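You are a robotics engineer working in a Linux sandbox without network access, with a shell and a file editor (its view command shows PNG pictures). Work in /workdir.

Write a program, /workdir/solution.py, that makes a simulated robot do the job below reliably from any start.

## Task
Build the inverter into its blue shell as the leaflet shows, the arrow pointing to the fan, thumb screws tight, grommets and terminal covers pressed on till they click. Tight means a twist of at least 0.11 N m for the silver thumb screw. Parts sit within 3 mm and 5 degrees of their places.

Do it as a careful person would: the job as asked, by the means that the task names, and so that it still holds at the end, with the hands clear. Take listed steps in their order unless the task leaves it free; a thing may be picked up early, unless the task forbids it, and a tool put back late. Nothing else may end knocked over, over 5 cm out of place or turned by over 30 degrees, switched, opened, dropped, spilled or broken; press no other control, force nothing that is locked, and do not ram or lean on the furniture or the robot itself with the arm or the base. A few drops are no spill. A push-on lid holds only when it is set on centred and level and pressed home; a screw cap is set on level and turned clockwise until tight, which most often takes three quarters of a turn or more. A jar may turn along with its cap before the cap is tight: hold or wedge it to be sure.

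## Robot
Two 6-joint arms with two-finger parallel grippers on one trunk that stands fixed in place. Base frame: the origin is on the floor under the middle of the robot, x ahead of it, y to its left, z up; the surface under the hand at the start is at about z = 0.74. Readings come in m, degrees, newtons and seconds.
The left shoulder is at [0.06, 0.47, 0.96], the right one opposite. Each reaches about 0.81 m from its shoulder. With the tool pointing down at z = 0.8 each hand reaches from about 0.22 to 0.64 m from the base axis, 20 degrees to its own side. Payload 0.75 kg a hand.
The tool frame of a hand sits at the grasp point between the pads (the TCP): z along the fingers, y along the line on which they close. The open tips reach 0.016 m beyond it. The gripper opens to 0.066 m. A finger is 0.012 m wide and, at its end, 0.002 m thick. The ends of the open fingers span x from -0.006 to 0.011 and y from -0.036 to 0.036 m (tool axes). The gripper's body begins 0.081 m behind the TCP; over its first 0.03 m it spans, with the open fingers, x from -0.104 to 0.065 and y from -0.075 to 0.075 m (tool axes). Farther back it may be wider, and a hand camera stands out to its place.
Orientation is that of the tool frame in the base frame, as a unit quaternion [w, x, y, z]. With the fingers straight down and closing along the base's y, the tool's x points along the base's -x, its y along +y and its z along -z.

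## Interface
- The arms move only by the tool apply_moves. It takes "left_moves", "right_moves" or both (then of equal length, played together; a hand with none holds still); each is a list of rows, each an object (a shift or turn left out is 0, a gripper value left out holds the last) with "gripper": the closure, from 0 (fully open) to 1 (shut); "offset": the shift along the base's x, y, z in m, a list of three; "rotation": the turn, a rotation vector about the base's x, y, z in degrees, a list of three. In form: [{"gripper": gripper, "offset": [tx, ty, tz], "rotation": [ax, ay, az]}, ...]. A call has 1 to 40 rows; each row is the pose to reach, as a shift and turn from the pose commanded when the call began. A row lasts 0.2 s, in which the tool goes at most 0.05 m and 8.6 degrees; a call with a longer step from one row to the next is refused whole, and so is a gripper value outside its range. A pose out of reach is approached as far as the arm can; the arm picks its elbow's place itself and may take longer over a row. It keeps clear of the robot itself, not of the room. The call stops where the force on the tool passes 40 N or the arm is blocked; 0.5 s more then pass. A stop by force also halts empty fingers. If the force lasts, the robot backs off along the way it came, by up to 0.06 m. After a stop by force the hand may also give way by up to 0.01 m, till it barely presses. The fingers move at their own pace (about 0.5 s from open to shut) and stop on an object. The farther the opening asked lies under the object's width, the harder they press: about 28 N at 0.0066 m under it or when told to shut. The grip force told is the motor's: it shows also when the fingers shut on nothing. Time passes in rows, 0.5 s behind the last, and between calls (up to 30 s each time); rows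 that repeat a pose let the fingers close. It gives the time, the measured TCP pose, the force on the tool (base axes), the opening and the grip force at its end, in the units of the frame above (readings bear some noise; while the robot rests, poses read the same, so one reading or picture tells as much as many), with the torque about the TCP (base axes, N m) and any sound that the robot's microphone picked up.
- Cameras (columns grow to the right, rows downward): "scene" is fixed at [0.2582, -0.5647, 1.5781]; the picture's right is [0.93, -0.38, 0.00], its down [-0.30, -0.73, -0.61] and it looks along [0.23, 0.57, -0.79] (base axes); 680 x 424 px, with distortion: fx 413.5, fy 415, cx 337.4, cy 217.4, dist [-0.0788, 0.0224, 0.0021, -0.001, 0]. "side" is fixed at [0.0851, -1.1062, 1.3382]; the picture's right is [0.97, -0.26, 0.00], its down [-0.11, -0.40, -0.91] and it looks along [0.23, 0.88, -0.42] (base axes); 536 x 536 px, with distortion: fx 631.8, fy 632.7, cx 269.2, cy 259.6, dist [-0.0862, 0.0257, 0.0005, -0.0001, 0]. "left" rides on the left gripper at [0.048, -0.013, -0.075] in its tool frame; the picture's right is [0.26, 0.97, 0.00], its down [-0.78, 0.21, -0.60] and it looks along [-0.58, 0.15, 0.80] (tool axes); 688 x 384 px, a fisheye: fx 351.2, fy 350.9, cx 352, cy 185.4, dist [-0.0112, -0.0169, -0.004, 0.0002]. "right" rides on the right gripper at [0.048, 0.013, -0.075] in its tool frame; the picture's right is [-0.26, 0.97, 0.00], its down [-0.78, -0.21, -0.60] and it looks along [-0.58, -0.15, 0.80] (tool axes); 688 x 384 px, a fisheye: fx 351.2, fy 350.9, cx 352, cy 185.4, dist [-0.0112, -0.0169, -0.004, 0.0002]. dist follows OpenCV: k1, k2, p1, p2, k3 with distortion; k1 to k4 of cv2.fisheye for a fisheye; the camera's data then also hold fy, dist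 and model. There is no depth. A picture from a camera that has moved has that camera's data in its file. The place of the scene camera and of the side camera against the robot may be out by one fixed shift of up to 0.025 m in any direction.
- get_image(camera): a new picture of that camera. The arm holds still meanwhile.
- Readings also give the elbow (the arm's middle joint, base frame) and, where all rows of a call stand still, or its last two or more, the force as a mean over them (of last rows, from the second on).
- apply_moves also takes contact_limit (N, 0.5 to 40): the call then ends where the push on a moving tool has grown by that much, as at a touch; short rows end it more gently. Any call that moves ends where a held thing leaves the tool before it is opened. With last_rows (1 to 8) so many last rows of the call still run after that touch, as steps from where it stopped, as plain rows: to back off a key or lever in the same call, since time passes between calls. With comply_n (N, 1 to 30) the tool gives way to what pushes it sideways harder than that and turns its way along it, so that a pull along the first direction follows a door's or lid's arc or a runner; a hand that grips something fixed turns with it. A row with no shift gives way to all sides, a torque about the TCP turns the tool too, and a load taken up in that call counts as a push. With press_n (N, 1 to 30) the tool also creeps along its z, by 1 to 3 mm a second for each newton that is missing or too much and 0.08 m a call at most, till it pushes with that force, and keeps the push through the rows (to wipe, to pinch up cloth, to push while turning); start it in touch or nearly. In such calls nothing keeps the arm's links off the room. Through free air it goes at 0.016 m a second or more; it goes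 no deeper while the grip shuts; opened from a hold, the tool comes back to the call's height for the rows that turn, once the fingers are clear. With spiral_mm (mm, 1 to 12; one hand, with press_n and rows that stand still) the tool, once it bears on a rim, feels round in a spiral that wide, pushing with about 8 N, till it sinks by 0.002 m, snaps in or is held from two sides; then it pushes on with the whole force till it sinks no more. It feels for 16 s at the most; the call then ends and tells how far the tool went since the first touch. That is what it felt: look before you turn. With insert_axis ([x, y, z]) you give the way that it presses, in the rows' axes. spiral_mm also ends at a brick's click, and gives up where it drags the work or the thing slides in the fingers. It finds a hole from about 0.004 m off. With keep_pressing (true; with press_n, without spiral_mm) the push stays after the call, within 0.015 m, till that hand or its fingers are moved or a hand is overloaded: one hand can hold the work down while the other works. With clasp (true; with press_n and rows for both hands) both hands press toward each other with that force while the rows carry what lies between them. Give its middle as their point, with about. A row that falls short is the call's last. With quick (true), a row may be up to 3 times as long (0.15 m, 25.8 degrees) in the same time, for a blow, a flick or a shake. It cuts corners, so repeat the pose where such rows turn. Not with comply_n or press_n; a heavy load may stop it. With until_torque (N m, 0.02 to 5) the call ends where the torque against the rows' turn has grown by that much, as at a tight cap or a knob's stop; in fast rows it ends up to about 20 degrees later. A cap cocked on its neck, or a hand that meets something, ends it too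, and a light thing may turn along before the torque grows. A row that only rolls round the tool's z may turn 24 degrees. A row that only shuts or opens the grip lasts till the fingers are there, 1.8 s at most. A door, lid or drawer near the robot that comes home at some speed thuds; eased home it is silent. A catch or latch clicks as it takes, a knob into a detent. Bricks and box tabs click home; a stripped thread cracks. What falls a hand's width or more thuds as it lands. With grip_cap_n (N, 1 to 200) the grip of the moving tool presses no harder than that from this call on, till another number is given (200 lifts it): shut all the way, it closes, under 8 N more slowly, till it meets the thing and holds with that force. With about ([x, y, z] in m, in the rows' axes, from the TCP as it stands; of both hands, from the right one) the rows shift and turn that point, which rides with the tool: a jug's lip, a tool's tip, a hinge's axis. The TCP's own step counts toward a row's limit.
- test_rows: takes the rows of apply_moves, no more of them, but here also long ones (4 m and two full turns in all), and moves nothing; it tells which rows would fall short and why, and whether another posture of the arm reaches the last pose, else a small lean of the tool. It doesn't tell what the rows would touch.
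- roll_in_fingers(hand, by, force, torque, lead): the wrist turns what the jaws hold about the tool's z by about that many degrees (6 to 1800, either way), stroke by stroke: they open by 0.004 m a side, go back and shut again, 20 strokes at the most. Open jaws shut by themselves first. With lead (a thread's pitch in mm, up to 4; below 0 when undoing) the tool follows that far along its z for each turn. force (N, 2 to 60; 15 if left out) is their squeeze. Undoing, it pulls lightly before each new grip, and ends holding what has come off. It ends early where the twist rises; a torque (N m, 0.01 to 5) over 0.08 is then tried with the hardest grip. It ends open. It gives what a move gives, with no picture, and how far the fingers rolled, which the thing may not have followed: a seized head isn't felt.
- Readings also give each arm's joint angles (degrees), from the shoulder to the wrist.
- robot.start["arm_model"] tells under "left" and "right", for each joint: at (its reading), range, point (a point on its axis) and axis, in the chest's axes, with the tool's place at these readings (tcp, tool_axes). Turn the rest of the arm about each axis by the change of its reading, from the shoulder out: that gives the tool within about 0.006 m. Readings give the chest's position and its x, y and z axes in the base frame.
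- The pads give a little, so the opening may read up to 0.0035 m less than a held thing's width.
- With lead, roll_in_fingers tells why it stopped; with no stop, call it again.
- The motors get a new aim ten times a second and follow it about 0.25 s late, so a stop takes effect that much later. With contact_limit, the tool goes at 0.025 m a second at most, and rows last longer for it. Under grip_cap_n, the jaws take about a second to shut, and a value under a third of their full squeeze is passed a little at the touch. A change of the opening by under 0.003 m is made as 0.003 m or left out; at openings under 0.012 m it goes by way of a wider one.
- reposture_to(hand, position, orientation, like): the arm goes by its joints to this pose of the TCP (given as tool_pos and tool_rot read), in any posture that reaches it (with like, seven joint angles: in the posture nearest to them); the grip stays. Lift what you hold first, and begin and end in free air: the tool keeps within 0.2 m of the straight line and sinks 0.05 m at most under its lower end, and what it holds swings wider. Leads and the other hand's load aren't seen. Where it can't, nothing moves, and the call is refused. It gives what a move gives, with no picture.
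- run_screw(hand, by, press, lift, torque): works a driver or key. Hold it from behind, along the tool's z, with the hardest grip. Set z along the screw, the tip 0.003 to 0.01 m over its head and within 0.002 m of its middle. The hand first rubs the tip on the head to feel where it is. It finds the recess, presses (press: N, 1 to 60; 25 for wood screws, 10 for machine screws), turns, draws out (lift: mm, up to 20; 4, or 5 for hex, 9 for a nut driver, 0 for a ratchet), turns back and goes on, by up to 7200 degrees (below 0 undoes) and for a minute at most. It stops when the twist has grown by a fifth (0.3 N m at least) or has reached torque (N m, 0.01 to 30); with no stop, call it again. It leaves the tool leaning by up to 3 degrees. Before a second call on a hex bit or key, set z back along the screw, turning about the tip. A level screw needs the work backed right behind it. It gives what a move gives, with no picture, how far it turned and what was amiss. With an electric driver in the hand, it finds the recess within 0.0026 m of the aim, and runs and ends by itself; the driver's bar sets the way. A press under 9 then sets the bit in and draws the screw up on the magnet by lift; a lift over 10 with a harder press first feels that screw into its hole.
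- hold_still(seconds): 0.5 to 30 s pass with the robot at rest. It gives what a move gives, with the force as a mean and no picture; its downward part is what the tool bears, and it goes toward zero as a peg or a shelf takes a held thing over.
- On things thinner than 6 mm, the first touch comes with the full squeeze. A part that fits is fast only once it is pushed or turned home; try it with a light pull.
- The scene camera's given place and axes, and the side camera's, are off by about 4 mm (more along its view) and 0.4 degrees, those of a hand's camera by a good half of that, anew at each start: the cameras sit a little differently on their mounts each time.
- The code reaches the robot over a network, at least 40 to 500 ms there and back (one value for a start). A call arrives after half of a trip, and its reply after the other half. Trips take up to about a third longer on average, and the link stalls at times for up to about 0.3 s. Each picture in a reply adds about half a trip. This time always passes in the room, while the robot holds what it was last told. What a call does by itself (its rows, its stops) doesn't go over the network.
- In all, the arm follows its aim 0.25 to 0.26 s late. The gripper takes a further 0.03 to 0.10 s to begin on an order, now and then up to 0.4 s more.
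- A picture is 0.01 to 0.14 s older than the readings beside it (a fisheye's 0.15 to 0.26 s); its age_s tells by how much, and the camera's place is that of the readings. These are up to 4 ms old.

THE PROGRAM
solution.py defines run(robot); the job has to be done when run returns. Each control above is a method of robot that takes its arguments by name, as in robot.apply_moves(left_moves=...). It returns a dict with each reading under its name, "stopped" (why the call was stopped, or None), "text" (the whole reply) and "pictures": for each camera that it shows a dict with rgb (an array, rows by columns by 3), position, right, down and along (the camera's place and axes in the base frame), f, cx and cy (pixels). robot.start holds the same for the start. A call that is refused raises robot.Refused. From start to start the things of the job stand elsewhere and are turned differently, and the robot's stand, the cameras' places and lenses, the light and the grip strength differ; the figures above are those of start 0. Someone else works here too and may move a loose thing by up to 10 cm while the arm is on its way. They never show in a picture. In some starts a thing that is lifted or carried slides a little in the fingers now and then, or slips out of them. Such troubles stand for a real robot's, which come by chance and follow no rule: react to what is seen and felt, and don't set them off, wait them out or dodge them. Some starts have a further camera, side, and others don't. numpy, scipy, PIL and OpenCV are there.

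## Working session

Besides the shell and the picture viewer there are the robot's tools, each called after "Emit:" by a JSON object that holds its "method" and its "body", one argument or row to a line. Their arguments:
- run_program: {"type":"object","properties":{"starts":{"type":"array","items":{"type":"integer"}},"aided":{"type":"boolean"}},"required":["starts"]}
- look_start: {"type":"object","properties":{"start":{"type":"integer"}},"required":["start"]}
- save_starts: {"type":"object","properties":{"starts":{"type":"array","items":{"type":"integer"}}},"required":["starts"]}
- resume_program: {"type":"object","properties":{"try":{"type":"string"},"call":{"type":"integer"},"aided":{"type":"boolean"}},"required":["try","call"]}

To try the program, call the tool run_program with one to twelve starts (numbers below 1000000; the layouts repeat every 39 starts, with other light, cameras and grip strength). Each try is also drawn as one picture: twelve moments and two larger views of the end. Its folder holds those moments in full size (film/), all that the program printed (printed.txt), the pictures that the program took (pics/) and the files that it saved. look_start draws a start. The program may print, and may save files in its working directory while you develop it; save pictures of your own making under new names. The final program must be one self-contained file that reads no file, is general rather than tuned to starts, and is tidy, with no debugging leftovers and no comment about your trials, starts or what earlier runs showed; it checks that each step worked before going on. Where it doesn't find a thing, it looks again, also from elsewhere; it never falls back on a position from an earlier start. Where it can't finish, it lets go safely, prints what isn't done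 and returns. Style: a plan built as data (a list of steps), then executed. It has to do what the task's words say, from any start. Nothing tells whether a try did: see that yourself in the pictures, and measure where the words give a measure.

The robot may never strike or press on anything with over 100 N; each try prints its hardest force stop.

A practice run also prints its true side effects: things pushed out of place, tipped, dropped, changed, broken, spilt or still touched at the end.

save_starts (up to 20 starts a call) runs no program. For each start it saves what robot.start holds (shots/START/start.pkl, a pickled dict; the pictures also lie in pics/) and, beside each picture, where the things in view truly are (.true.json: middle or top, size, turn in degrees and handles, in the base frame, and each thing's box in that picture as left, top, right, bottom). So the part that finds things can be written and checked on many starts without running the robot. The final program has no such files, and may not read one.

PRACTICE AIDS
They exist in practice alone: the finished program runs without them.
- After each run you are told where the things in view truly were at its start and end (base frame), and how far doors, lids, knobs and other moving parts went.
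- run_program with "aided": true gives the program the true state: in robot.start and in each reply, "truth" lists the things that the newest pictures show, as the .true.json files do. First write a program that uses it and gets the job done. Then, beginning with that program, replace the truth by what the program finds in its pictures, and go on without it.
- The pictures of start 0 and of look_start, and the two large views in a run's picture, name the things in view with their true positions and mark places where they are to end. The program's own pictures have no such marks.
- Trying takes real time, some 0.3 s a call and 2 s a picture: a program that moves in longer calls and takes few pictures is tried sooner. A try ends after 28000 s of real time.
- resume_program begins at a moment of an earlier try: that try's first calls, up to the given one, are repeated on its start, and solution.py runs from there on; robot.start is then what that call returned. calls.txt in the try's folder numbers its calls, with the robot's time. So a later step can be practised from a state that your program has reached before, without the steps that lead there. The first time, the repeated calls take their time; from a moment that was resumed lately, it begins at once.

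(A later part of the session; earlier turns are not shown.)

```bash
cd /workdir && cat src/l_ways.py
```

```text
# ---------------------------------------------------------------- choosing grasps, and sites at which to change them

@dataclass(frozen=True)
class Entry:
    """The `heights` at which a part may catch on its way in, and how true its `lead` must be there (`slack`, in mm and degrees).

    It goes in freely to the height `depth`. `rubs` are the forces and reaches with which it may be worked free; after each, it may stop
    higher by `give`. A narrow `hole` is looked for on its own. For a `level` push, the other hand has to hold the case.
    """
    heights: tuple
    hover: float
    lead: np.ndarray
    slack: tuple
    rubs: tuple = ((2, 1.5), (3.5, 2), (5, 2.5), (6.5, 3))
    hole: Face = None
    depth: float = -0.001
    give: float = 0.0004
    level: bool = False


Site = namedtuple("Site", "T fee host entry rest seat", defaults=[None])  # T: a part's pose there; fee: the cost of a stop there on the way
Leg = namedtuple("Leg", "thing arm grasp pick site place opener", defaults=[None])  # pick, place: the part's poses, spun to suit the grasp
FLAT_ENTRY = Entry((0.0,), 0.03, np.eye(4), (3, 3, 1.2, 1.5, 1.5, 8), rubs=())
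RACK_ENTRY = Entry((0.013,), 0.025, np.eye(4), (0.6, 0.6, 1.2, 1.5, 1.5, 1.5))
TOPPLING = {SCREW: resting(55, 11.3, 24), PAD: resting(45, 8.5, 24),  # for a hand that cannot lay them quite as they rest
            **dict.fromkeys((FAN, OUTLET), resting(-9, 0.2, 24)._replace(lying=True))}


class Floor(Chart):
    """How much free bench there is round each spot."""

    def __init__(self, scenery):
        super().__init__((0.52, 0, TABLE), (0.42, 0.7), 2 * MM)
        free = np.pad(np.ones(np.subtract(self.points.shape[:2], 2), np.uint8), 1)
        for corners in by_height(scenery):
            self.fill(free, corners, 0)
        self.room = cv2.distanceTransform(free, cv2.DIST_L2, 5) * self.step

    def clearance(self, shape, poses):
        """How far a shape keeps from all else in each of many poses."""
        found = []
        for some in np.array_split(poses, 1 + len(poses) // 1000):
            cells = self.cells(shape.footprint @ some[:, :2, :3].transpose(0, 2, 1) + some[:, None, :2, 3]) + 0.5
            found.append(self.room.ravel()[np.ravel_multi_index(cells.astype(int).T, self.room.shape, "clip")].min(axis=0))
        return np.concatenate(found)


def level_poses(xs, ys, yaws):
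    poses = np.tile([flat(0, 0, yaw) for yaw in yaws], (len(xs), len(ys), 1, 1, 1))
    poses[..., 0, 3], poses[..., 1, 3] = xs[:, None, None], ys[:, None]
    return poses.reshape(-1, 4, 4)


def under(points, poses, margin):
    """Whether the case in each of many poses comes within a margin of each of some points."""
    x, y = np.moveaxis(np.abs((points[:, :2] - poses[:, None, :2, 3]) @ poses[:, :2, :2]) - margin, -1, 0)
    return (x < 0.118) & (y < 0.046) | (x < 0.095) & (y < 0.072 - margin / 3)


def in_the_way(cell, points, poses):
    """Whether the case in each of many poses would keep the hands from each of some points. Far off, they come in at a slant."""
    ways = np.array([(arm.chain.shoulder - points) * (1, 1, 0) for arm in cell.arms])
    way = ways[np.linalg.norm(ways, axis=2).argmin(axis=0), np.arange(len(points))]
    slant = np.clip(np.linalg.norm(way, axis=1, keepdims=True) - 0.55, 0, 0.08) * unit(way)
    return under(points, poses, 0.033) | under(points + slant, poses, 0.033)


def reach_costs(cell, grasps, poses):
    """What it costs to work at each pose of a part, for each arm and each grasp."""
    if len(poses) > 1 and len(poses) * len(grasps) > 30000:
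        return np.vstack([reach_costs(cell, grasps, some) for some in np.array_split(poses, 2)])
    tools = poses[..., None, :, :] @ np.array([g.T for g in grasps])
    tools[..., 2, 3] += 0.025
    leaning = (np.arccos(np.clip(-tools[..., 2, 2], -1, 1)) / 1.0) ** 2 + np.array([g.cost for g in grasps]) / 2
    return np.stack([effort(arm, tools, np.array([g.weight for g in grasps])) + leaning for arm in cell.arms], axis=-2)


def slant(grasp):
    """By how many degrees a grasp leans about its closing line; above zero, the camera comes over the part's top."""
    return round(np.degrees(np.arctan2(grasp.T[2, 0], -grasp.T[2, 2])))


def crowding(grasp, at, scenery, out=0.025 * Z, hover=0 * Z):
    """The cost of what stands near the open hand on a part at a pose, and on its ways from there; infinite if it touches.

    The part leaves by `out`, and is brought by way of `hover`.
    """
    T, (jaws, body) = at @ grasp.T, hand(grasp.opening)
    least = 0.006
    for away in (0 * Z, out / 3, out, -0.008 * T[:3, 2], -0.02 * T[:3, 2], -0.04 * T[:3, 2]):
        least = room([jaws], pose(away) @ T, scenery, least)
        if least < 0.0005:
            return np.inf
    behind = min(room([body], pose(away) @ T, scenery, 0.012) for away in (0 * Z, -0.04 * T[:3, 2], hover))
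    return np.inf if behind < 0 else ((0.006 - least) / 0.005) ** 2 + ((0.012 - behind) / 0.012) ** 2


def steadying(cell, arm, T, gap):
    """The cost and the grasp by which the other hand best holds the case by its fins while an arm's tool pushes from T.

    The hands' aims run ahead of them as they press, and the robot lets those not meet either.
    """
    at, best = cell.one(LOWER).pose, (np.inf, None)
    scenery = cell.scenery() + [(shape, T) for shape, _ in hand(gap)] + [(HAND_BODY, pose(0.035 * at[:3, 0]) @ T)]
    costs = reach_costs(cell, FIN_GRASPS, at)[cell.arms.index(arm.partner)]
    for k in np.argsort(costs):
        if costs[k] < min(best[0], NEVER) and (cost := costs[k] + crowding(FIN_GRASPS[k], at, scenery)) < best[0]:
            best = cost, FIN_GRASPS[k]
    return best


def thrusting(cell, poses):
    """What it costs each arm to push along the level z of each of many poses. It does that most gently by turning its waist."""
    ways = [unit(np.cross(Z, poses[..., :3, 3] - arm.chain.shoulder)) for arm in cell.arms]
    return np.stack([(np.maximum(0, 0.8 - abs((way * poses[..., :3, 2]).sum(axis=-1))) / 0.25) ** 2 for way in ways], axis=-1)


def roomy(kind, seat):
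    """Where the open hand must have room on a part that is built in. The liner is let go with the fingers nearly shut."""
    return shift(z=0.03) @ seat if kind is LINER else seat


def strewn(cell):
    """The small parts that lie about."""
    return [t for t in cell.things if t.kind.small and t.seat is None and not t.lost]


def rests_for(things, at_once):
    """How a part may be put down. The outlet end leans on its sockets. What is not upright, or has to go `at_once`, may be tipped over."""
    kind, upset = things[0].kind, any(t.rest and t.rest.T[2, 2] < 0.8 for t in things)
    if kind in (FAN, OUTLET):
        return [TOPPLING[kind], *kind.fallen[1:]] if upset else [kind.fallen[0]] * (kind is OUTLET)
    tipped = (kind.small or kind is PAD) and (at_once or upset and kind is not SCREW)
    return kind.rests[:1] + [TOPPLING.get(kind, kind.rests[-1])] * tipped


def resting_sites(cell, things, at_once=False):
    """Where a part may be put down on the bench for a while. Small parts can be cleared away for a shell, unless it has to go `at_once`."""
    kind, sites = things[0].kind, []
    moving = cell.riders(things[0]) if len(things) == 1 else []
    clearable = strewn(cell) if kind in (LOWER, UPPER) and not at_once else []
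    floor, points = Floor(cell.scenery(moving + clearable) + cell.bounds), np.reshape([t.middle for t in clearable], (-1, 3))
    for rest in rests_for(things, at_once):
        yaws = [0] if rest.turns == 1 else range(0, 360 if rest.lying else 360 // kind.sides, 30)
        apart = 0.035 if rest.lying else 0.025
        poses = level_poses(np.arange(0.225, 0.66, apart), np.arange(-0.4, 0.41, apart), yaws) @ rest.T
        fees = 2 + rest.lying * (1 + 6 * (at_once and kind is not SCREW)) + 3 * (kind is OUTLET) + 8 * (rest is TOPPLING.get(kind)) + 4 * under(points, poses, 0.025).sum(axis=1)
        sites += [Site(T, fee + max(0, 1 - free / 0.05), cell.bench, FLAT_ENTRY, rest)
                  for T, fee, free in zip(poses, fees, floor.clearance(kind.shape, poses)) if free > 0.012]
    return sites


class Relay:
    """The ways by which the hands may get one of some like parts from where it lies to other sites, in one leg or more.

    `cost` has a row for each pose at each site, the parts' own sites first, and a column for each arm and grasp.
    """

    def __init__(self, cell, things, sites, slants=(-90, 90), grasps=None):
        self.cell, self.things, self.kind = cell, things, things[0].kind
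        sunk = [min(0, headroom([(t.shape, np.eye(4))], t.pose)) for t in things]
        self.sites = [Site(shift(z=-z) @ t.pose, np.inf, None, None, t.rest) for t, z in zip(things, sunk)] + sites
        self.grasps, self.vetted = grasps or self.kind.grasps, set()
        like = {lying: self.kind.alike(np.eye(4), lying) for lying in (False, True)}
        poses = [site.T @ like[bool(site.rest and site.rest.lying)] for site in self.sites]
        counts = [len(p) for p in poses]
        self.poses, self.first = np.vstack(poses), np.cumsum([0] + counts[:-1])
        self.site = np.repeat(np.arange(len(counts)), counts)
        self.fees = np.array([site.fee for site in self.sites])
        cost = reach_costs(cell, self.grasps, self.poses)
        for k, grasp in enumerate(self.grasps):
            corners = apply(grasp.T, np.vstack([shape.hull for shape, _ in hand(grasp.opening)]))
            cost[(self.poses[:, 2, :3] @ corners.T).min(axis=1) + self.poses[:, 2, 3] < TABLE - 0.0006, :, k] = np.inf
            if not slants[0] <= slant(grasp) <= slants[1]:
                cost[np.repeat([site.rest is None for site in self.sites], counts), :, k] = np.inf
        self.cost, self.openers = cost, {}
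        if self.kind in (FAN, OUTLET):
            self.allow_retilt()

    def allow_retilt(self):
        """An end may be taken with another tilt, the `opener`, than that with which it is put in."""
        for k in range(len(self.grasps)):
            self.vet(0, k)
        taking = self.cost[0].copy()
        for side, (k, grasp) in itertools.product((0, 1), enumerate(self.grasps)):
            costs = taking[side] + [3 + abs(slant(g) - slant(grasp)) / 50 if g.T[1, 1] * grasp.T[1, 1] > 0.5 else np.inf for g in self.grasps]
            if costs.min() < taking[side, k]:
                self.cost[0, side, k], self.openers[0, side, k] = costs.min(), self.grasps[costs.argmin()]

    def vet(self, row, k):
        """Count in what stands in the way of a grasp at a row's pose. Tells whether that had not been done yet.

        The pad, and what lies close to the robot's deck, get the benefit of the doubt about their places, at a price.
        """
        if (row, k) in self.vetted:
            return False
        self.vetted.add((row, k))
        index, at = self.site[row], self.poses[row]
        site, thing = self.sites[index], self.things[min(index, len(self.things) - 1)]
        scenery = self.cell.scenery(self.cell.riders(thing) if site.host is None or len(self.things) == 1 else ())
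        at, out = (roomy(self.kind, at), at[:3, 2]) if site.rest is None else (shift(z=0.002) @ at, Z)
        hover = site.entry.heights[0] + site.entry.hover if site.entry else 0
        tool, spare = self.poses[row] @ self.grasps[k].T, 0.003 * (self.grasps is self.kind.grasps)
        stops = np.array([pose(-spare * out) @ tool, tool @ shift(z=-0.04), pose(max(hover, self.kind.rise) * out) @ tool])
        self.cost[row, :, k] += [np.inf if np.isnan(arm.joints_for_all(stops)).any() else 0 for arm in self.cell.arms]
        crowded = crowding(self.grasps[k], at, scenery, self.kind.rise * out, hover * out)
        if np.isinf(crowded) and site.host is None and site.rest and (self.kind is PAD or at[0, 3] < 0.28):
            raised = shift(z=site.rest.rise * MM * (self.kind is PAD)) @ at
            crowded = 6 + crowding(self.grasps[k], raised, scenery[:-1] + [(DECK, shift(x=-0.008))], self.kind.rise * out)
        self.cost[row, :, k] += crowded
        for side in np.flatnonzero(np.isfinite(self.cost[row, :, k])) if site.entry and site.entry.level else ():
            held = steadying(self.cell, self.cell.arms[side], tool, self.grasps[k].opening)[0]
            self.cost[row, side, k] += held / 2 + thrusting(self.cell, at)[side]
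        return True

    def spread(self):
        """The least costs of getting a part to each row and into each grasp, and whence it comes in each case."""
        cost = self.cost.reshape(len(self.poses), -1)
        at = np.where(np.arange(len(self.sites)) < len(self.things), 0.0, np.inf)
        for _ in range(4):
            taking = at[self.site, None] + cost
            source, held = taking.argmin(axis=0), taking.min(axis=0)
            leaving = held + cost
            column, arrived = leaving.argmin(axis=1), leaving.min(axis=1)
            at = np.minimum(at, np.minimum.reduceat(arrived, self.first) + self.fees)
        return arrived, column, held, source

    def holds(self, vetted):
        """What it costs to have a part in each arm's hand in each grasp."""
        for row, k in np.argwhere(np.isfinite(self.cost[self.site < len(self.things)]).any(axis=1)) if vetted else ():
            self.vet(row, k)
        return self.spread()[2].reshape(2, -1)

    def way(self, prices):
        """The cost and the legs of the best way to a site, given a price for ending at each."""
        prices = np.r_[np.full(len(self.things), np.inf), prices][self.site]
        for _ in range(1500):
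            arrived, column, _, source = self.spread()
            row = (arrived + prices).argmin()
            total, legs = (arrived + prices)[row], []
            while np.isfinite(total) and (not legs or self.site[legs[0][0]] >= len(self.things)):
                if legs:
                    rows = np.flatnonzero(self.site == self.site[legs[0][0]])
                    row = rows[arrived[rows].argmin()]
                legs.insert(0, (source[column[row]], row, *divmod(column[row], len(self.grasps))))
            if not any([self.vet(row, k) for start, end, _, k in legs for row in (start, end)]):
                return total, [Leg(self.things[self.site[legs[0][0]]], self.cell.arms[arm], self.grasps[k], self.poses[start],
                                   self.sites[self.site[end]], self.poses[end], self.openers.get((start, arm, k)))
                               for start, end, arm, k in legs]
        return np.inf, []

    def outlets(self, arm):
        """The legs by which an arm may put down the part that it holds: the easiest one for each sort of site."""
        side, away = self.cell.arms.index(arm), np.linalg.norm((self.poses - self.poses[0])[:, :2, 3], axis=1)
        prices = self.fees[self.site] + away / 0.15 + in_the_way(self.cell, self.poses[:, :3, 3], self.cell.one(LOWER).pose[None])[0]
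        while np.isfinite(total := self.cost[:, side, 0] + prices).any():
            row = total.argmin()
            site = self.sites[self.site[row]]
            if not self.vet(row, 0):
                yield Leg(self.things[0], arm, self.grasps[0], self.poses[0], site, self.poses[row])
                prices[np.array([other.rest is site.rest for other in self.sites])[self.site]] = np.inf
```

```bash
cd /workdir && cat src/e_parts.py
```

```text
# ---------------------------------------------------------------- the hand (tool frame, mm)

FINGER_TRAVEL = 66.0


def finger(side, gap, drawn=True):
    corners = [(9, 0, 16), (-0.9, 0, 16), (9, 1.8, 16), (-0.9, 1.8, 16),
               (20, 4.9, -40), (-19.7, 4.9, -40), (21.6, 21, -40), (-5, 21, -40)]
    return Solid([(x, side * (gap / 2 + y), z) for x, y, z in corners], "black", crease=179, drawn=drawn)


def knuckle(side, gap):
    y = side * (gap / 2 + np.array([6.0, 25.0]))
    root = [(x, side * (gap / 2 + b), z) for x, b, z in
            [(20, 4.9, -38), (-19.5, 4.7, -38), (21.6, 20.6, -38), (-5, 21, -38),
             (23, 6, -55), (-26, 6, -55), (23, 27, -55), (-8, 27, -55),
             (24, 7, -81), (-26, 8, -81), (24, 33, -81), (-8, 33, -81)]]
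    return [Solid(root, "black", drawn=False),
            lathe((23, 0, -54), [(y[0], 8.5), (y[1], 9.8)], "black", axis=1, sides=12, drawn=False)]


@cache
def fingers(gap):
    """The two fingers at an opening in mm."""
    return Shape([finger(1, gap), finger(-1, gap)] + knuckle(1, gap) + knuckle(-1, gap), 1.0)


HAND_BODY = Shape([box((-35, 35), (-80, 80), (-115, -76), "black"), box((25, 70), (-30, 30), (-105, -65), "black"),
                   box((-110, -30), (-30, 30), (-145, -88), "black"), box((-48, 48), (-45, 45), (-245, -115), "black")], 5.0)
HAND_BULK = np.array([(-0.11, 0, -0.116, 1), (0.05, 0, -0.085, 1), (0, 0.06, -0.095, 1), (0, -0.06, -0.095, 1), (0, 0, -0.22, 1)]).T
DECK = Shape([box((-100, 189), (-700, 700), (768, 830), "black")]
             + [lathe((60, y, 0), [(830, 110), (905, 110), (1000, 70)], "black", sides=8) for y in (470, -470)], 10.0)


# ---------------------------------------------------------------- the parts (own frames, mm)

CORNERS = list(itertools.product((1, -1), repeat=2))


def lower_shell():
    """Origin under the middle; the arrow lies on the flange at -y and points to -x."""
    solids = [box((-118, 118), (-46, 46), (0, 2), "blue"), box((-48.1, 8.3), (-68.1, -51.8), (8.5, 8.6), "yellow")]
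    for a in (1, -1):
        solids += [box((-118, 118), (a * 43, a * 46), (0, 29.6), "blue"), box((-95, 95), (a * 46, a * 72), (0, 8.5), "blue"),
                   box((-85, 85), (a * 36.2, a * 43), (0, 4.9), "blue"), box((a * 85, a * 87.7), (-43, 43), (0, 10.1), "blue")]
    for a, b in CORNERS:
        solids += [lathe((a * 101, b * 37.5, 0), [(2, 4.27), (58.8, 4.27)], "any", sides=12),
                   lathe((a * 101, b * 37.5, 0), [(58.8, 4.27), (59, 4.27)], "brass", sides=12),
                   lathe((a * 101, b * 37.5, 0), [(59, 2.0), (59.1, 2.0)], "any", sides=12),
                   lathe((a * 70, b * 61, 0), [(8.5, 4.0), (8.6, 4.0)], "any", sides=12),
                   box((a * 115.5, a * 118), (b * 39.9, b * 43), (0, 29.6), "blue"),
                   box((a * 107.7, a * 110.3), (b * 39.9, b * 43), (0, 29.6), "blue")]
    return Shape(solids, 2.0)


def upper_shell():
    solids = [box((-118, 118), (-46, 46), (28.9, 30.9), "blue")]
    solids += [box((-118, 118), (a * 43, a * 46), (0, 28.9), "blue") for a in (1, -1)]
    solids += [box((-73, 73), (y - 0.8, y + 0.8), (30.9, 42), "blue") for y in (-20, -12, -4, 4, 12, 20)]
    solids += [lathe((a * 101, b * 37.5, 0), [(30.9, 2.6), (31, 2.6)], "any", sides=12) for a, b in CORNERS]
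    return Shape(solids, 2.0)


def fan_end():
    """Origin in the middle of the plate's lower edge; +y is inward, the red terminal at +x."""
    solids = [box((-42.5, 42.5), (-1, 1), (0, 55), "black"), box((-19.4, 19.4), (1, 14.4), (5, 42.3), "black"),
              lathe((0, 0, 22), [(-2.2, 18), (-1, 18)], "any", axis=1, sides=12, drawn=False)]
    for x, paint in ((27.1, "red"), (-27.1, "black")):
        solids += [lathe((x, 0, 42), [(-1, 7.1), (-22.5, 6.8), (-24, 5.3)], paint, axis=1, sides=16, crease=60),
                   lathe((x, 0, 42), [(1, 4.3), (8.8, 4.3)], "brass", axis=1, sides=8, crease=60)]
    return Shape(solids, 1.5)


def outlet_end():
    """Origin in the middle of the plate's lower edge; +y is inward."""
    return Shape([box((-42.5, 42.5), (-1, 1), (0, 55), "black"), box((-33.1, 20.1), (-5.5, -1), (2.7, 49.1), "black"),
                  box((-30.8, -9.4), (1, 18.6), (5.3, 45.9), "black"), box((-3.7, 17.6), (1, 18.6), (5.3, 45.9), "black"),
                  box((22.6, 30), (-4.4, -1), (28.5, 45.4), "red"), box((22.1, 30.5), (1, 5.9), (28.5, 45.4), "black")], 1.5)


def circuit_board():
    """Origin on the bench under the middle; the heat sink is at -x, +y."""
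    solids = [box((-84, 84), (-41.1, 41.1), (1.5, 3.1), "green"), box((-54.9, 10.9), (18.85, 40.8), (27.3, 47.5), "white"),
              box((-54.9, 10.9), (18.85, 22), (3.1, 27.3), "white", drawn=False),
              box((-44.4, -0.7), (-10.3, 4), (47.1, 47.4), "yellow"), box((-44.1, -1), (-10.3, 4), (3.1, 47.1), "black", drawn=False),
              box((-44.4, -44.1), (-10.3, 4), (7, 47.4), "yellow"), box((-1, -0.7), (-10.3, 4), (7, 47.4), "yellow"),
              box((-35.4, -9.7), (-17.3, 12), (10, 39.4), "any", drawn=False), box((16, 74), (-41, -36), (3.1, 22), "any", drawn=False),
              lathe((74.5, -15.7, 21.9), [(-7.4, 14.2), (-3.4, 18.2), (3.4, 18.2), (7.4, 14.2)], "copper", axis=0, sides=14, crease=90),
              box((55.7, 78.9), (5, 13.8), (3.1, 23.4), "red")]
    for x, y, radius, top in ((4, -31.1, 7, 38.3), (-66.3, -17.5, 5.7, 29.5), (-66.3, -0.2, 5.7, 29.5)):
        solids += [lathe((x, y, 0), [(3.1, radius + 0.6), (top - 0.1, radius + 0.6)], "black", sides=12, drawn=False),
                   lathe((x, y, 0), [(top - 0.1, radius), (top, radius)], "white", sides=12)]
    return Shape(solids, 2.0)


def liner():
    return Shape([box((-83.5, 83.5), (-34, 34), (0, 1), "pale")]
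                 + [box((-83.5, 83.5), (a * 33.2, a * 34), (1, 4), "pale") for a in (1, -1)], 2.0)


def pad():
    return Shape([box((-30, 30), (-10, 10), (-1.5, 1.5), "pink")], 1.5)


def grommet():
    """Origin in the middle of the head, the peg along -z. So it is with the screw and the covers."""
    return Shape([lathe((0, 0, 0), [(-4.3, 7.5), (4.3, 7.5)], "black"), lathe((0, 0, 0), [(-12.7, 3.6), (-4.3, 3.6)], "black", sides=12),
                  lathe((0, 0, 0), [(4.3, 3.05), (4.5, 3.05)], "brass", sides=16)], 1.0)


def screw():
    return Shape([lathe((0, 0, 0), [(-4.5, 7.4), (4.5, 7.4)], "silver"), lathe((0, 0, 0), [(-7.5, 3.5), (-4.5, 3.5)], "silver", sides=12),
                  lathe((0, 0, 0), [(-17.5, 1.5), (-7.5, 1.5)], "silver", sides=12)], 0.7)


def cover(paint):
    return Shape([lathe((0, 0, 0), [(-9.5, 9.4), (9.5, 9.4)], paint)], 1.0)


# ---------------------------------------------------------------- what else is on the bench

def strip():
    """The wooden strip along x, with four small holes and four large ones."""
    return Shape([box((-136, 136), (-13, 13), (0, 14), "wood")]
                 + [lathe((x, 0, 0), [(14, r), (14.1, r)], "any", sides=12) for x, r in STRIP_HOLES], 3.0)


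STRIP_HOLES = [(x, 4.5 if x > 0 else 2.5) for x in range(-119, 120, 34)]


def rack():
    """The rack in which the two ends stand, along x, at y = 37.5 and -37.5."""
    return Shape([box((-48, 48), (-67, 67), (0, 3), "wood")]
                 + [box((a * 40.5, a * 46), (b * 32.5, b * 42.5), (3, 16), "wood") for a, b in CORNERS], 3.0)


def stand():
    """The stand of the liner (at y = -35) and the pad (at y = 50)."""
    return Shape([box((-50, 50), (-70, 70), (0, 3), "wood"), box((-44, 44), (-55, -15), (3, 15), "wood", drawn=False)]
                 + [box((a * 12, a * 20), (44, 56), (3, 16), "wood") for a in (1, -1)], 3.0)


def leaflet():
    """The room that the leaflet takes up. Origin in the middle of its foot; it leans back towards +x."""
    return Shape([Solid([(x, y, z) for x, z in ((-10, 0), (140, 270), (200, 0)) for y in (-232, 232)], "any")], 8.0)


# ---------------------------------------------------------------- how things may rest and be held

Rest = namedtuple("Rest", "T lying turns rise lean")  # turns: yaws worth trying; rise, lean: doubt in mm, degrees
Grasp = namedtuple("Grasp", "T width opening cost weight", defaults=[0])  # T: the tool's pose on the part; width (0: unknown), opening in mm
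PINCH = np.array([4, 0, 16]) * MM  # the middle of the fingertips' ends, in the tool frame
TILTS = (0, 15, -15, 30, -30)


@dataclass(eq=False)
class Kind:
    """A sort of thing. It is put down in its first rest; a match counts from the score `sure`, a fit from the cover `least`.

    It looks the same from `sides` sides about its z, and with `faces` = 2 also upside down.
    `marks` (some places, their half width, their paint) tell one end from the other where the outline does not.
    `face` is all that can be trusted of a shiny thing seen end on, whose sides mirror what is round it.
    `fallen` are further rests, into which it gets only once it has been handled.
    """
    name: str
    shape: Shape
    rests: list
    sure: float
    grasps: list = ()
    count: int = 1
    sides: int = 1
    faces: int = 1
    marks: tuple = None
    pokes: list = ()
    least: float = 0.4
    face: Face = None
    fallen: tuple = ()

    @property
    def small(self):
        return self.shape.radius < 0.02

    @property
    def rise(self):
        """How far it is lifted straight up before it may go another way."""
        return 0.014 if self.small else 0.028

    @cached_property
    def rough_grasps(self):
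        """Grasps across a round thing that lies on its side, in any direction. They are only good for putting it elsewhere."""
        grasps = []
        for angle, aside in itertools.product(range(0, 360, 15), (0, 3, -3)):
            closing, across = turn(Z, angle)[:3, :2].T
            centre = 0 if abs(closing[1]) < 0.75 else -self.shape.middle[2] / MM
            grasps += pinches(centre * Y + aside * across, (closing,), 0, 5, (0, 25, -25, 42, -42, 48, -48, 55, -55),
                              self.shape.radius * 1.7 / MM + abs(centre) + 2, abs(aside) / 6, True)
        return [g._replace(T=turn(X, -90) @ g.T) for g in grasps]

    def alike(self, T, lying=False):
        """The poses in which it looks as it does in T. A round thing that lies is held by its level diameter only."""
        return np.vstack([spins(T @ turn(X, 180 * k), 2 if lying and self.small else self.sides) for k in range(self.faces)])


def resting(tip, height, turns, rise=0.3, lean=0.15):
    return Rest(shift(z=height * MM) @ turn(X, tip), 30 < tip < 150, turns, rise, lean)


def pinches(point, closings, width, depth, tilts=TILTS, spare=12, cost=0.0, shallow=False):
    """Grasps of a spot `width` mm across, at tilts about the closing line, the fingertips `depth` mm past the spot.

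    With `shallow`, no corner of a tilted fingertip goes deeper than that.
    """
    grasps = []
    for y, tilt in itertools.product(closings, tilts):
        past = (depth - 5 * abs(np.sin(np.radians(tilt)))) / np.cos(np.radians(tilt)) if shallow else depth
        T = pose(np.array(point) * MM, np.c_[np.cross(y, -Z), y, -Z]) @ turn(Y, tilt) @ pose(past * MM * Z - PINCH)
        grasps.append(Grasp(T, width, min(width + spare, FINGER_TRAVEL), cost))
    return grasps


def lifting(weight, grasps):
    """Grasps that have to bear a weight (kg) which counts."""
    return [g._replace(weight=weight) for g in grasps]


def pokes(top, tilts):
    """Poses in which the shut fingertips bear on the middle of a round part's end, `top` mm up its z."""
    ways = [turn(X, 180) @ turn(axis, tilt) for tilt in tilts for axis in (X, Y) if (axis is Y or 0 < tilt <= 60)]
    return [Grasp(shift(z=top * MM) @ R @ pose(np.sign(R[2, :3].round(3)) * (5, 1.8, 0) * MM - PINCH), 0, 0, 0) for R in ways]


def plate_pinches(y, width, height):
    return [g for tilt in range(-40, 41, 10) for g in pinches((0, y, height), (Y, -Y), width, 0, (tilt,), 14, (tilt / 40) ** 4)]


def side_pinches(point, width, depth, tilts):
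    """Grasps along an end's x, by which it can be stood up after a fall. With a tilt above zero, the hand is on the outer side."""
    return [g for way in (1, -1) for g in pinches(point, (way * X,), width, depth, way * np.array(tilts), cost=8)]


def wall_pinches(x, y, cost):
    return pinches((x, y, 29.6), (Y, -Y), 3, 17, cost=cost)


EDGE_PINCHES = [g._replace(T=turn(X, -90 * way) @ g.T) for way in (1, -1)  # on an end that lies flat
                for g in pinches((0, -27.5 * way, 0), (Y, -Y), 55, 4.5, (0, 22, -22, 40, -40), cost=1, shallow=True)]
TWIRL = Grasp(turn(X, 180) @ shift(-0.0013, 0, -0.0108), 14.8, 28, 0)  # a thumb screw from above, on the axis of the wrist
LOWER = Kind("lower shell", lower_shell(), [resting(0, 0, 44)], 0.35,
             lifting(0.27, wall_pinches(0, 44.5, 0) + wall_pinches(0, -44.5, 0) + wall_pinches(-27, -44.5, 0.3) + wall_pinches(36, 44.5, 0.5)),
             marks=([(-20, -60, 8.6)], 14, "yellow"))
UPPER = Kind("upper shell", upper_shell(), [resting(0, 0, 44)], 0.35,
             lifting(0.1, [g for tilt in TILTS for g in pinches((0, 0, 42), (Y,), 41.6, 8, (tilt,), 14, (min(tilt, 0) / 25) ** 2)]), sides=2)
BOARD = Kind("circuit board", circuit_board(), [resting(0, 0, 36)], 0.1,
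             lifting(0.2, pinches((-22.5, -3.2, 47.4), (X, -X), 43.7, 17)), least=0.25)
LINER = Kind("liner", liner(), [resting(0, 0, 36, 6, 0.5), resting(0, 16, 36, 6, 0.5)], 0.4,
             [g for x in (0, -30, 30) for tilt in (0, 15, -15)
              for g in pinches((x, 33.6, 4), (Y, -Y), 0.8, 3.5, (tilt,), 11, abs(x) / 60 + abs(tilt) / 10, True)], sides=2)
PAD = Kind("thermal pad", pad(),
           [resting(0, 1.5, 24, 0.3, 0.5), resting(0, 1.5, 24, 3, 6), resting(0, 17.5, 24, 2, 3),
            resting(45, 11, 24, 3, 12), resting(80, 13, 24, 3, 12)], 0.25,
           pinches((0, 0, 1.5), (Y,), 20, 3.4, shallow=True)
           + pinches((0, 0, 0), (X,), 60, 1.2, TILTS + (45, -45), cost=1.0, shallow=True)
           + pinches((0, 0, 0), (X,), 60, 2, (60, -60, 75, -75, 90, -90), cost=2.0), sides=2, faces=2)
FAN = Kind("fan end", fan_end(), [resting(0, 3, 24, 1, 2)], 0.35,
           plate_pinches(6.1, 16.6, 30) + EDGE_PINCHES + side_pinches((0, 8.5, 15), 38.8, 0, (-38, -60, -85))
           + [g for x in (27.1, -27.1) for g in side_pinches((x, -13, 42), 13.9, 4, (37, 45, 53))], least=0.3,
           fallen=(resting(-20.5, 0.4, 24, 0.5, 2), resting(-90, 14.4, 24, 0.5, 1), resting(58, 0.9, 24, 0.5, 2)))
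OUTLET = Kind("outlet end", outlet_end(), [resting(0, 3, 24, 1, 2)], 0.3,
              plate_pinches(6.55, 24.1, 32) + EDGE_PINCHES + side_pinches((-6.6, 12, 18), 48.4, 0, (-38, -44))
              + side_pinches((-6.5, -5.2, 14), 53.2, 0, (40, 50)), least=0.3,
              fallen=(resting(-16.8, 0.3, 24, 0.5, 2), resting(-90, 18.6, 24, 0.5, 1), resting(90, 5.5, 24, 0.5, 1)))
GROMMET = Kind("grommet", grommet(), [resting(0, 12.7, 1, 2.5, 1), resting(90, 7.5, 16, 1, 5)], 0.3,
               pinches((0, 0, 0), (X,), 15, 3, TILTS + (45, -45, 60, -60, 80, -80, 110, -110, 135, -135), 10), count=4, sides=24,
               pokes=pokes(4.3, (0, 20, -20, 35, -35)), fallen=(resting(180, 4.3, 1),))
SCREW = Kind("thumb screw", screw(), [resting(90, 7.4, 24, 0.3, 1), resting(0, 21, 1, 0.7, 4), resting(90, 21.4, 24, 0.5, 5)], 0.42,
             pinches((0, 0, 0), (X,), 13.6, 3, (20, 35, -35, 45, -45, 55, -55, 70, -70, 90, -90, 110, -110, 125, -125, 140, -140), 11.2)
             + pinches((0, 0, 0), (X,), 13.6, 3, (0,), 11.2, cost=0.8),
             count=4, sides=24, least=0.3, face=Face(7.15, 4.5))
RED_COVER, BLACK_COVER = (Kind(paint + " cover", cover(paint), [resting(0, 9.5, 1), resting(90, 9.4, 12)], 0.4,
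                               pinches((0, 0, 1), (X,), 18.8, 3, (0, 20, -20, 35, -35, 45, -45, 50, -50, 55, -55, 80, -80)), sides=24,
                               pokes=pokes(9.5, (20, -20, 40, -40, 60, -60)), face=Face(9.3, 9.5))
                          for paint in ("red", "black"))
STRIP = Kind("strip", strip(), [resting(0, 0, 72)], 0.3, marks=([(x, 0, 14) for x, _ in STRIP_HOLES[:4]], 5, "wood"))
RACK = Kind("rack", rack(), [resting(0, 0, 36)], 0.1)
STAND = Kind("stand", stand(), [resting(0, 0, 36)], 0.1)
```

```bash
cd /workdir && cat src/p_plan.py src/q_run.py
```

```text
# ---------------------------------------------------------------- the job

@dataclass(eq=False)
class Step:
    """Fill each of the `seats` (poses in the lower shell's frame) with a part of a kind.

    `put` gets the held part into its seat; `secure` makes it fast and checks it.
    `host` is the part that it fits to; `slants` limits the grasp's tilt; it `hides` a part that may have strayed meanwhile;
    `finish` is a grasp that has to be within reach in the seat afterwards. Just before the step, the case may be `light` enough
    to be lifted; `unsteady` is the cost of moving it then, for what lies loose on it.
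    """
    text: str
    kind: Kind
    seats: list
    entry: Entry
    put: callable
    secure: callable
    host: Kind = LOWER
    slants: tuple = (-90, 90)
    hides: Kind = None
    finish: Grasp = None
    light: bool = False
    unsteady: float = 0

    @cached_property
    def fitting(self):
        """For each seat: the part's poses in it and the grasps that have room there, with the cost of their crowding."""
        ways = {id(seat): [(at, k, crowding(grasp, roomy(self.kind, at), built_before(self.kind), self.kind.rise * at[:3, 2]))
                           for at in self.kind.alike(seat)[:self.kind.sides:1 + self.kind.small] for k, grasp in enumerate(self.kind.grasps)
                           if self.slants[0] <= slant(grasp) <= self.slants[1] and (at @ grasp.T)[2, 2] < -0.35] for seat in self.seats}
        return {key: [way for way in found if np.isfinite(way[2])] for key, found in ways.items()}


BOARD_SEAT = shift(z=0.0068)
FAN_SEAT, OUTLET_SEAT = shift(-0.1124, 0, 0.003) @ turn(Z, -90), shift(0.1124, 0, 0.003) @ turn(Z, 90)
END_ENTRY = Entry((0.0266,), 0.04, np.eye(4), (0.35, 0.7, 1.2, 1.5, 0.6, 0.8))
SCREW_ENTRY = Entry((0.0087,), 0.02, shift(z=-0.0175), (0.3, 0.3, 1.2, 1.5, 1.5, 9), ((1, 0.8), (1.5, 1.1), (2, 1.5)),
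                    hole=Face(2.6, -7.6, hole=True), depth=0.004, give=0)
COVER_ENTRY = Entry((0.0155,), 0.025, shift(z=-0.0095), (0.4, 0.4, 1.2, 1.5, 1.5, 9), depth=0.008, level=True)
PLAN = [
    Step("press the grommets into the flanges", GROMMET, [shift(a * 0.07, b * 0.061, 0.0128) for a, b in CORNERS],
         Entry((0.0084,), 0.03, shift(z=-0.0127), (0.5, 0.5, 1.2, 2, 2, 9), depth=0.005), push_on, press_home,
         slants=(-30, 30), light=True),
    Step("lay the liner in the lower shell", LINER, [shift(z=0.003)],
         Entry((0.008,), 0.06, np.eye(4), (0.6, 0.8, 1.2, 1.5, 1, 0.8)), lay_liner, check_liner, light=True),
    Step("set the circuit board on the liner", BOARD, [BOARD_SEAT],
         Entry((0.023, 0.003), 0.045, np.eye(4), (0.5, 0.7, 1.2, 1, 0.6, 0.5)), set_in, check_fit, light=True),
    Step("lay the thermal pad on the heat sink", PAD, [BOARD_SEAT @ shift(-0.022, 0.0298, 0.049)],
         Entry((0.0,), 0.03, np.eye(4), (0.7, 0.6, 1.2, 2, 1.5, 1.2), rubs=(), depth=0.0015), set_in, check_fit, host=BOARD),
    Step("slide the fan end in at the arrow's head", FAN, [FAN_SEAT], END_ENTRY, slide_in, check_fit, unsteady=20),
    Step("slide the outlet end in", OUTLET, [OUTLET_SEAT], END_ENTRY, slide_in, check_fit, unsteady=20),
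    Step("put the upper shell on", UPPER, [UPPER_SEAT],
         Entry((0.029, 0), 0.03, np.eye(4), (0.45, 0.35, 1.2, 1, 0.5, 0.25)), set_in, true_lid, hides=PAD, unsteady=20),
    Step("screw the thumb screws tight", SCREW, [UPPER_SEAT @ shift(a * 0.101, b * 0.0375, 0.0385) for a, b in CORNERS],
         SCREW_ENTRY, stand_screw, tighten, slants=(0, 55), finish=TWIRL, unsteady=15),
] + [
    Step("press the %s on" % kind.name, kind, [FAN_SEAT @ shift(x, -0.0185, 0.042) @ turn(X, 90)], COVER_ENTRY, push_on, press_home,
         host=FAN) for kind, x in ((RED_COVER, 0.0271), (BLACK_COVER, -0.0271))
]


def put_back(cell, arm):
    """Put down the part that a hand holds at the easiest site, or else where it was taken from."""
    leg, thing = arm.leg, arm.load
    relay = Relay(cell, [thing], resting_sites(cell, [thing], at_once=True), grasps=[leg.grasp._replace(T=inv(thing.T))])
    origin = Site(leg.pick, 0, cell.bench, RACK_ENTRY, thing.rest or thing.kind.rests[0])
    for way in itertools.chain(relay.outlets(arm), [leg._replace(site=origin, place=leg.pick)]):
        with suppress(Trouble):
            put_down(cell, anchored(way))
        if arm.load is None:
            return
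    arm.drop()


def clear_away(cell):
    """Get both hands empty and out of the way, as far as that can be done."""
    for arm in cell.arms:
        with suppress(Trouble, cell.robot.Refused):
            if arm.load:
                put_back(cell, arm)
        with suppress(Trouble, cell.robot.Refused):
            arm.busy = arm.load is not None
            cell.park(arm)


def find_lost(cell, step, sought):
    """Look for all that is lost; for what the step can do without, only once."""
    for thing in cell.things:
        needed = thing.kind in (step.kind, LOWER)
        if thing.lost and thing.kind not in HOLDERS and (needed or thing not in sought) and not seek(cell, thing):
            sought.append(thing)
            if needed:
                raise Trouble("the %s is nowhere to be seen" % thing.name)


def carry_out(cell, stances, steps):
    """Do the first of the steps. After a trouble the hands are cleared and the rest of the step is planned anew."""
    step, case, berth, troubles, sought = steps[0], cell.one(LOWER), None, 0, []
    while berth or free_seats(cell, step):
        if step.hides and loose(cell, step.hides):
            carry_out(cell, stances, [other for other in PLAN if other.kind is step.hides] + steps)
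        try:
            if troubles and not case.lost:
                with suppress(Trouble):
                    locate_case(cell)
            find_lost(cell, step, sought)
            if not (berth and berth.seated()):
                if not (step.hides and cell.one(step.kind).parent is case):
                    stand_case(cell, stances, steps)
                    for thing in cell.all(step.hides):
                        review(cell, thing)
                berth = Berth(cell, fetch(cell, step))
                step.put(berth)
            step.secure(berth)
            berth = None
        except (Trouble, cell.robot.Refused) as trouble:
            troubles += 1
            if troubles > 8 + 2 * len(step.seats):
                raise
            print("Trying again to %s: %s." % (step.text, trouble))
            if isinstance(trouble, NoWay):
                stances.barred.append((step, case.pose))
            elif cell.attempt:
                cell.attempt[0].spoilt.append(cell.attempt[1])
            clear_away(cell)
            cell.attempt = None
    for arm in cell.arms:
        arm.spoilt.clear()


def run(robot):
    cell, steps = Cell(robot), list(PLAN)
    try:
        calibrate(cell)
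        survey(cell)
        stances = Stances(cell)
        while steps:
            carry_out(cell, stances, steps)
            print("Done:", steps.pop(0).text)
    except (Trouble, robot.Refused) as trouble:
        print("Giving up: %s." % trouble)
    clear_away(cell)
    for step in steps:
        print("Not done:", step.text)
```

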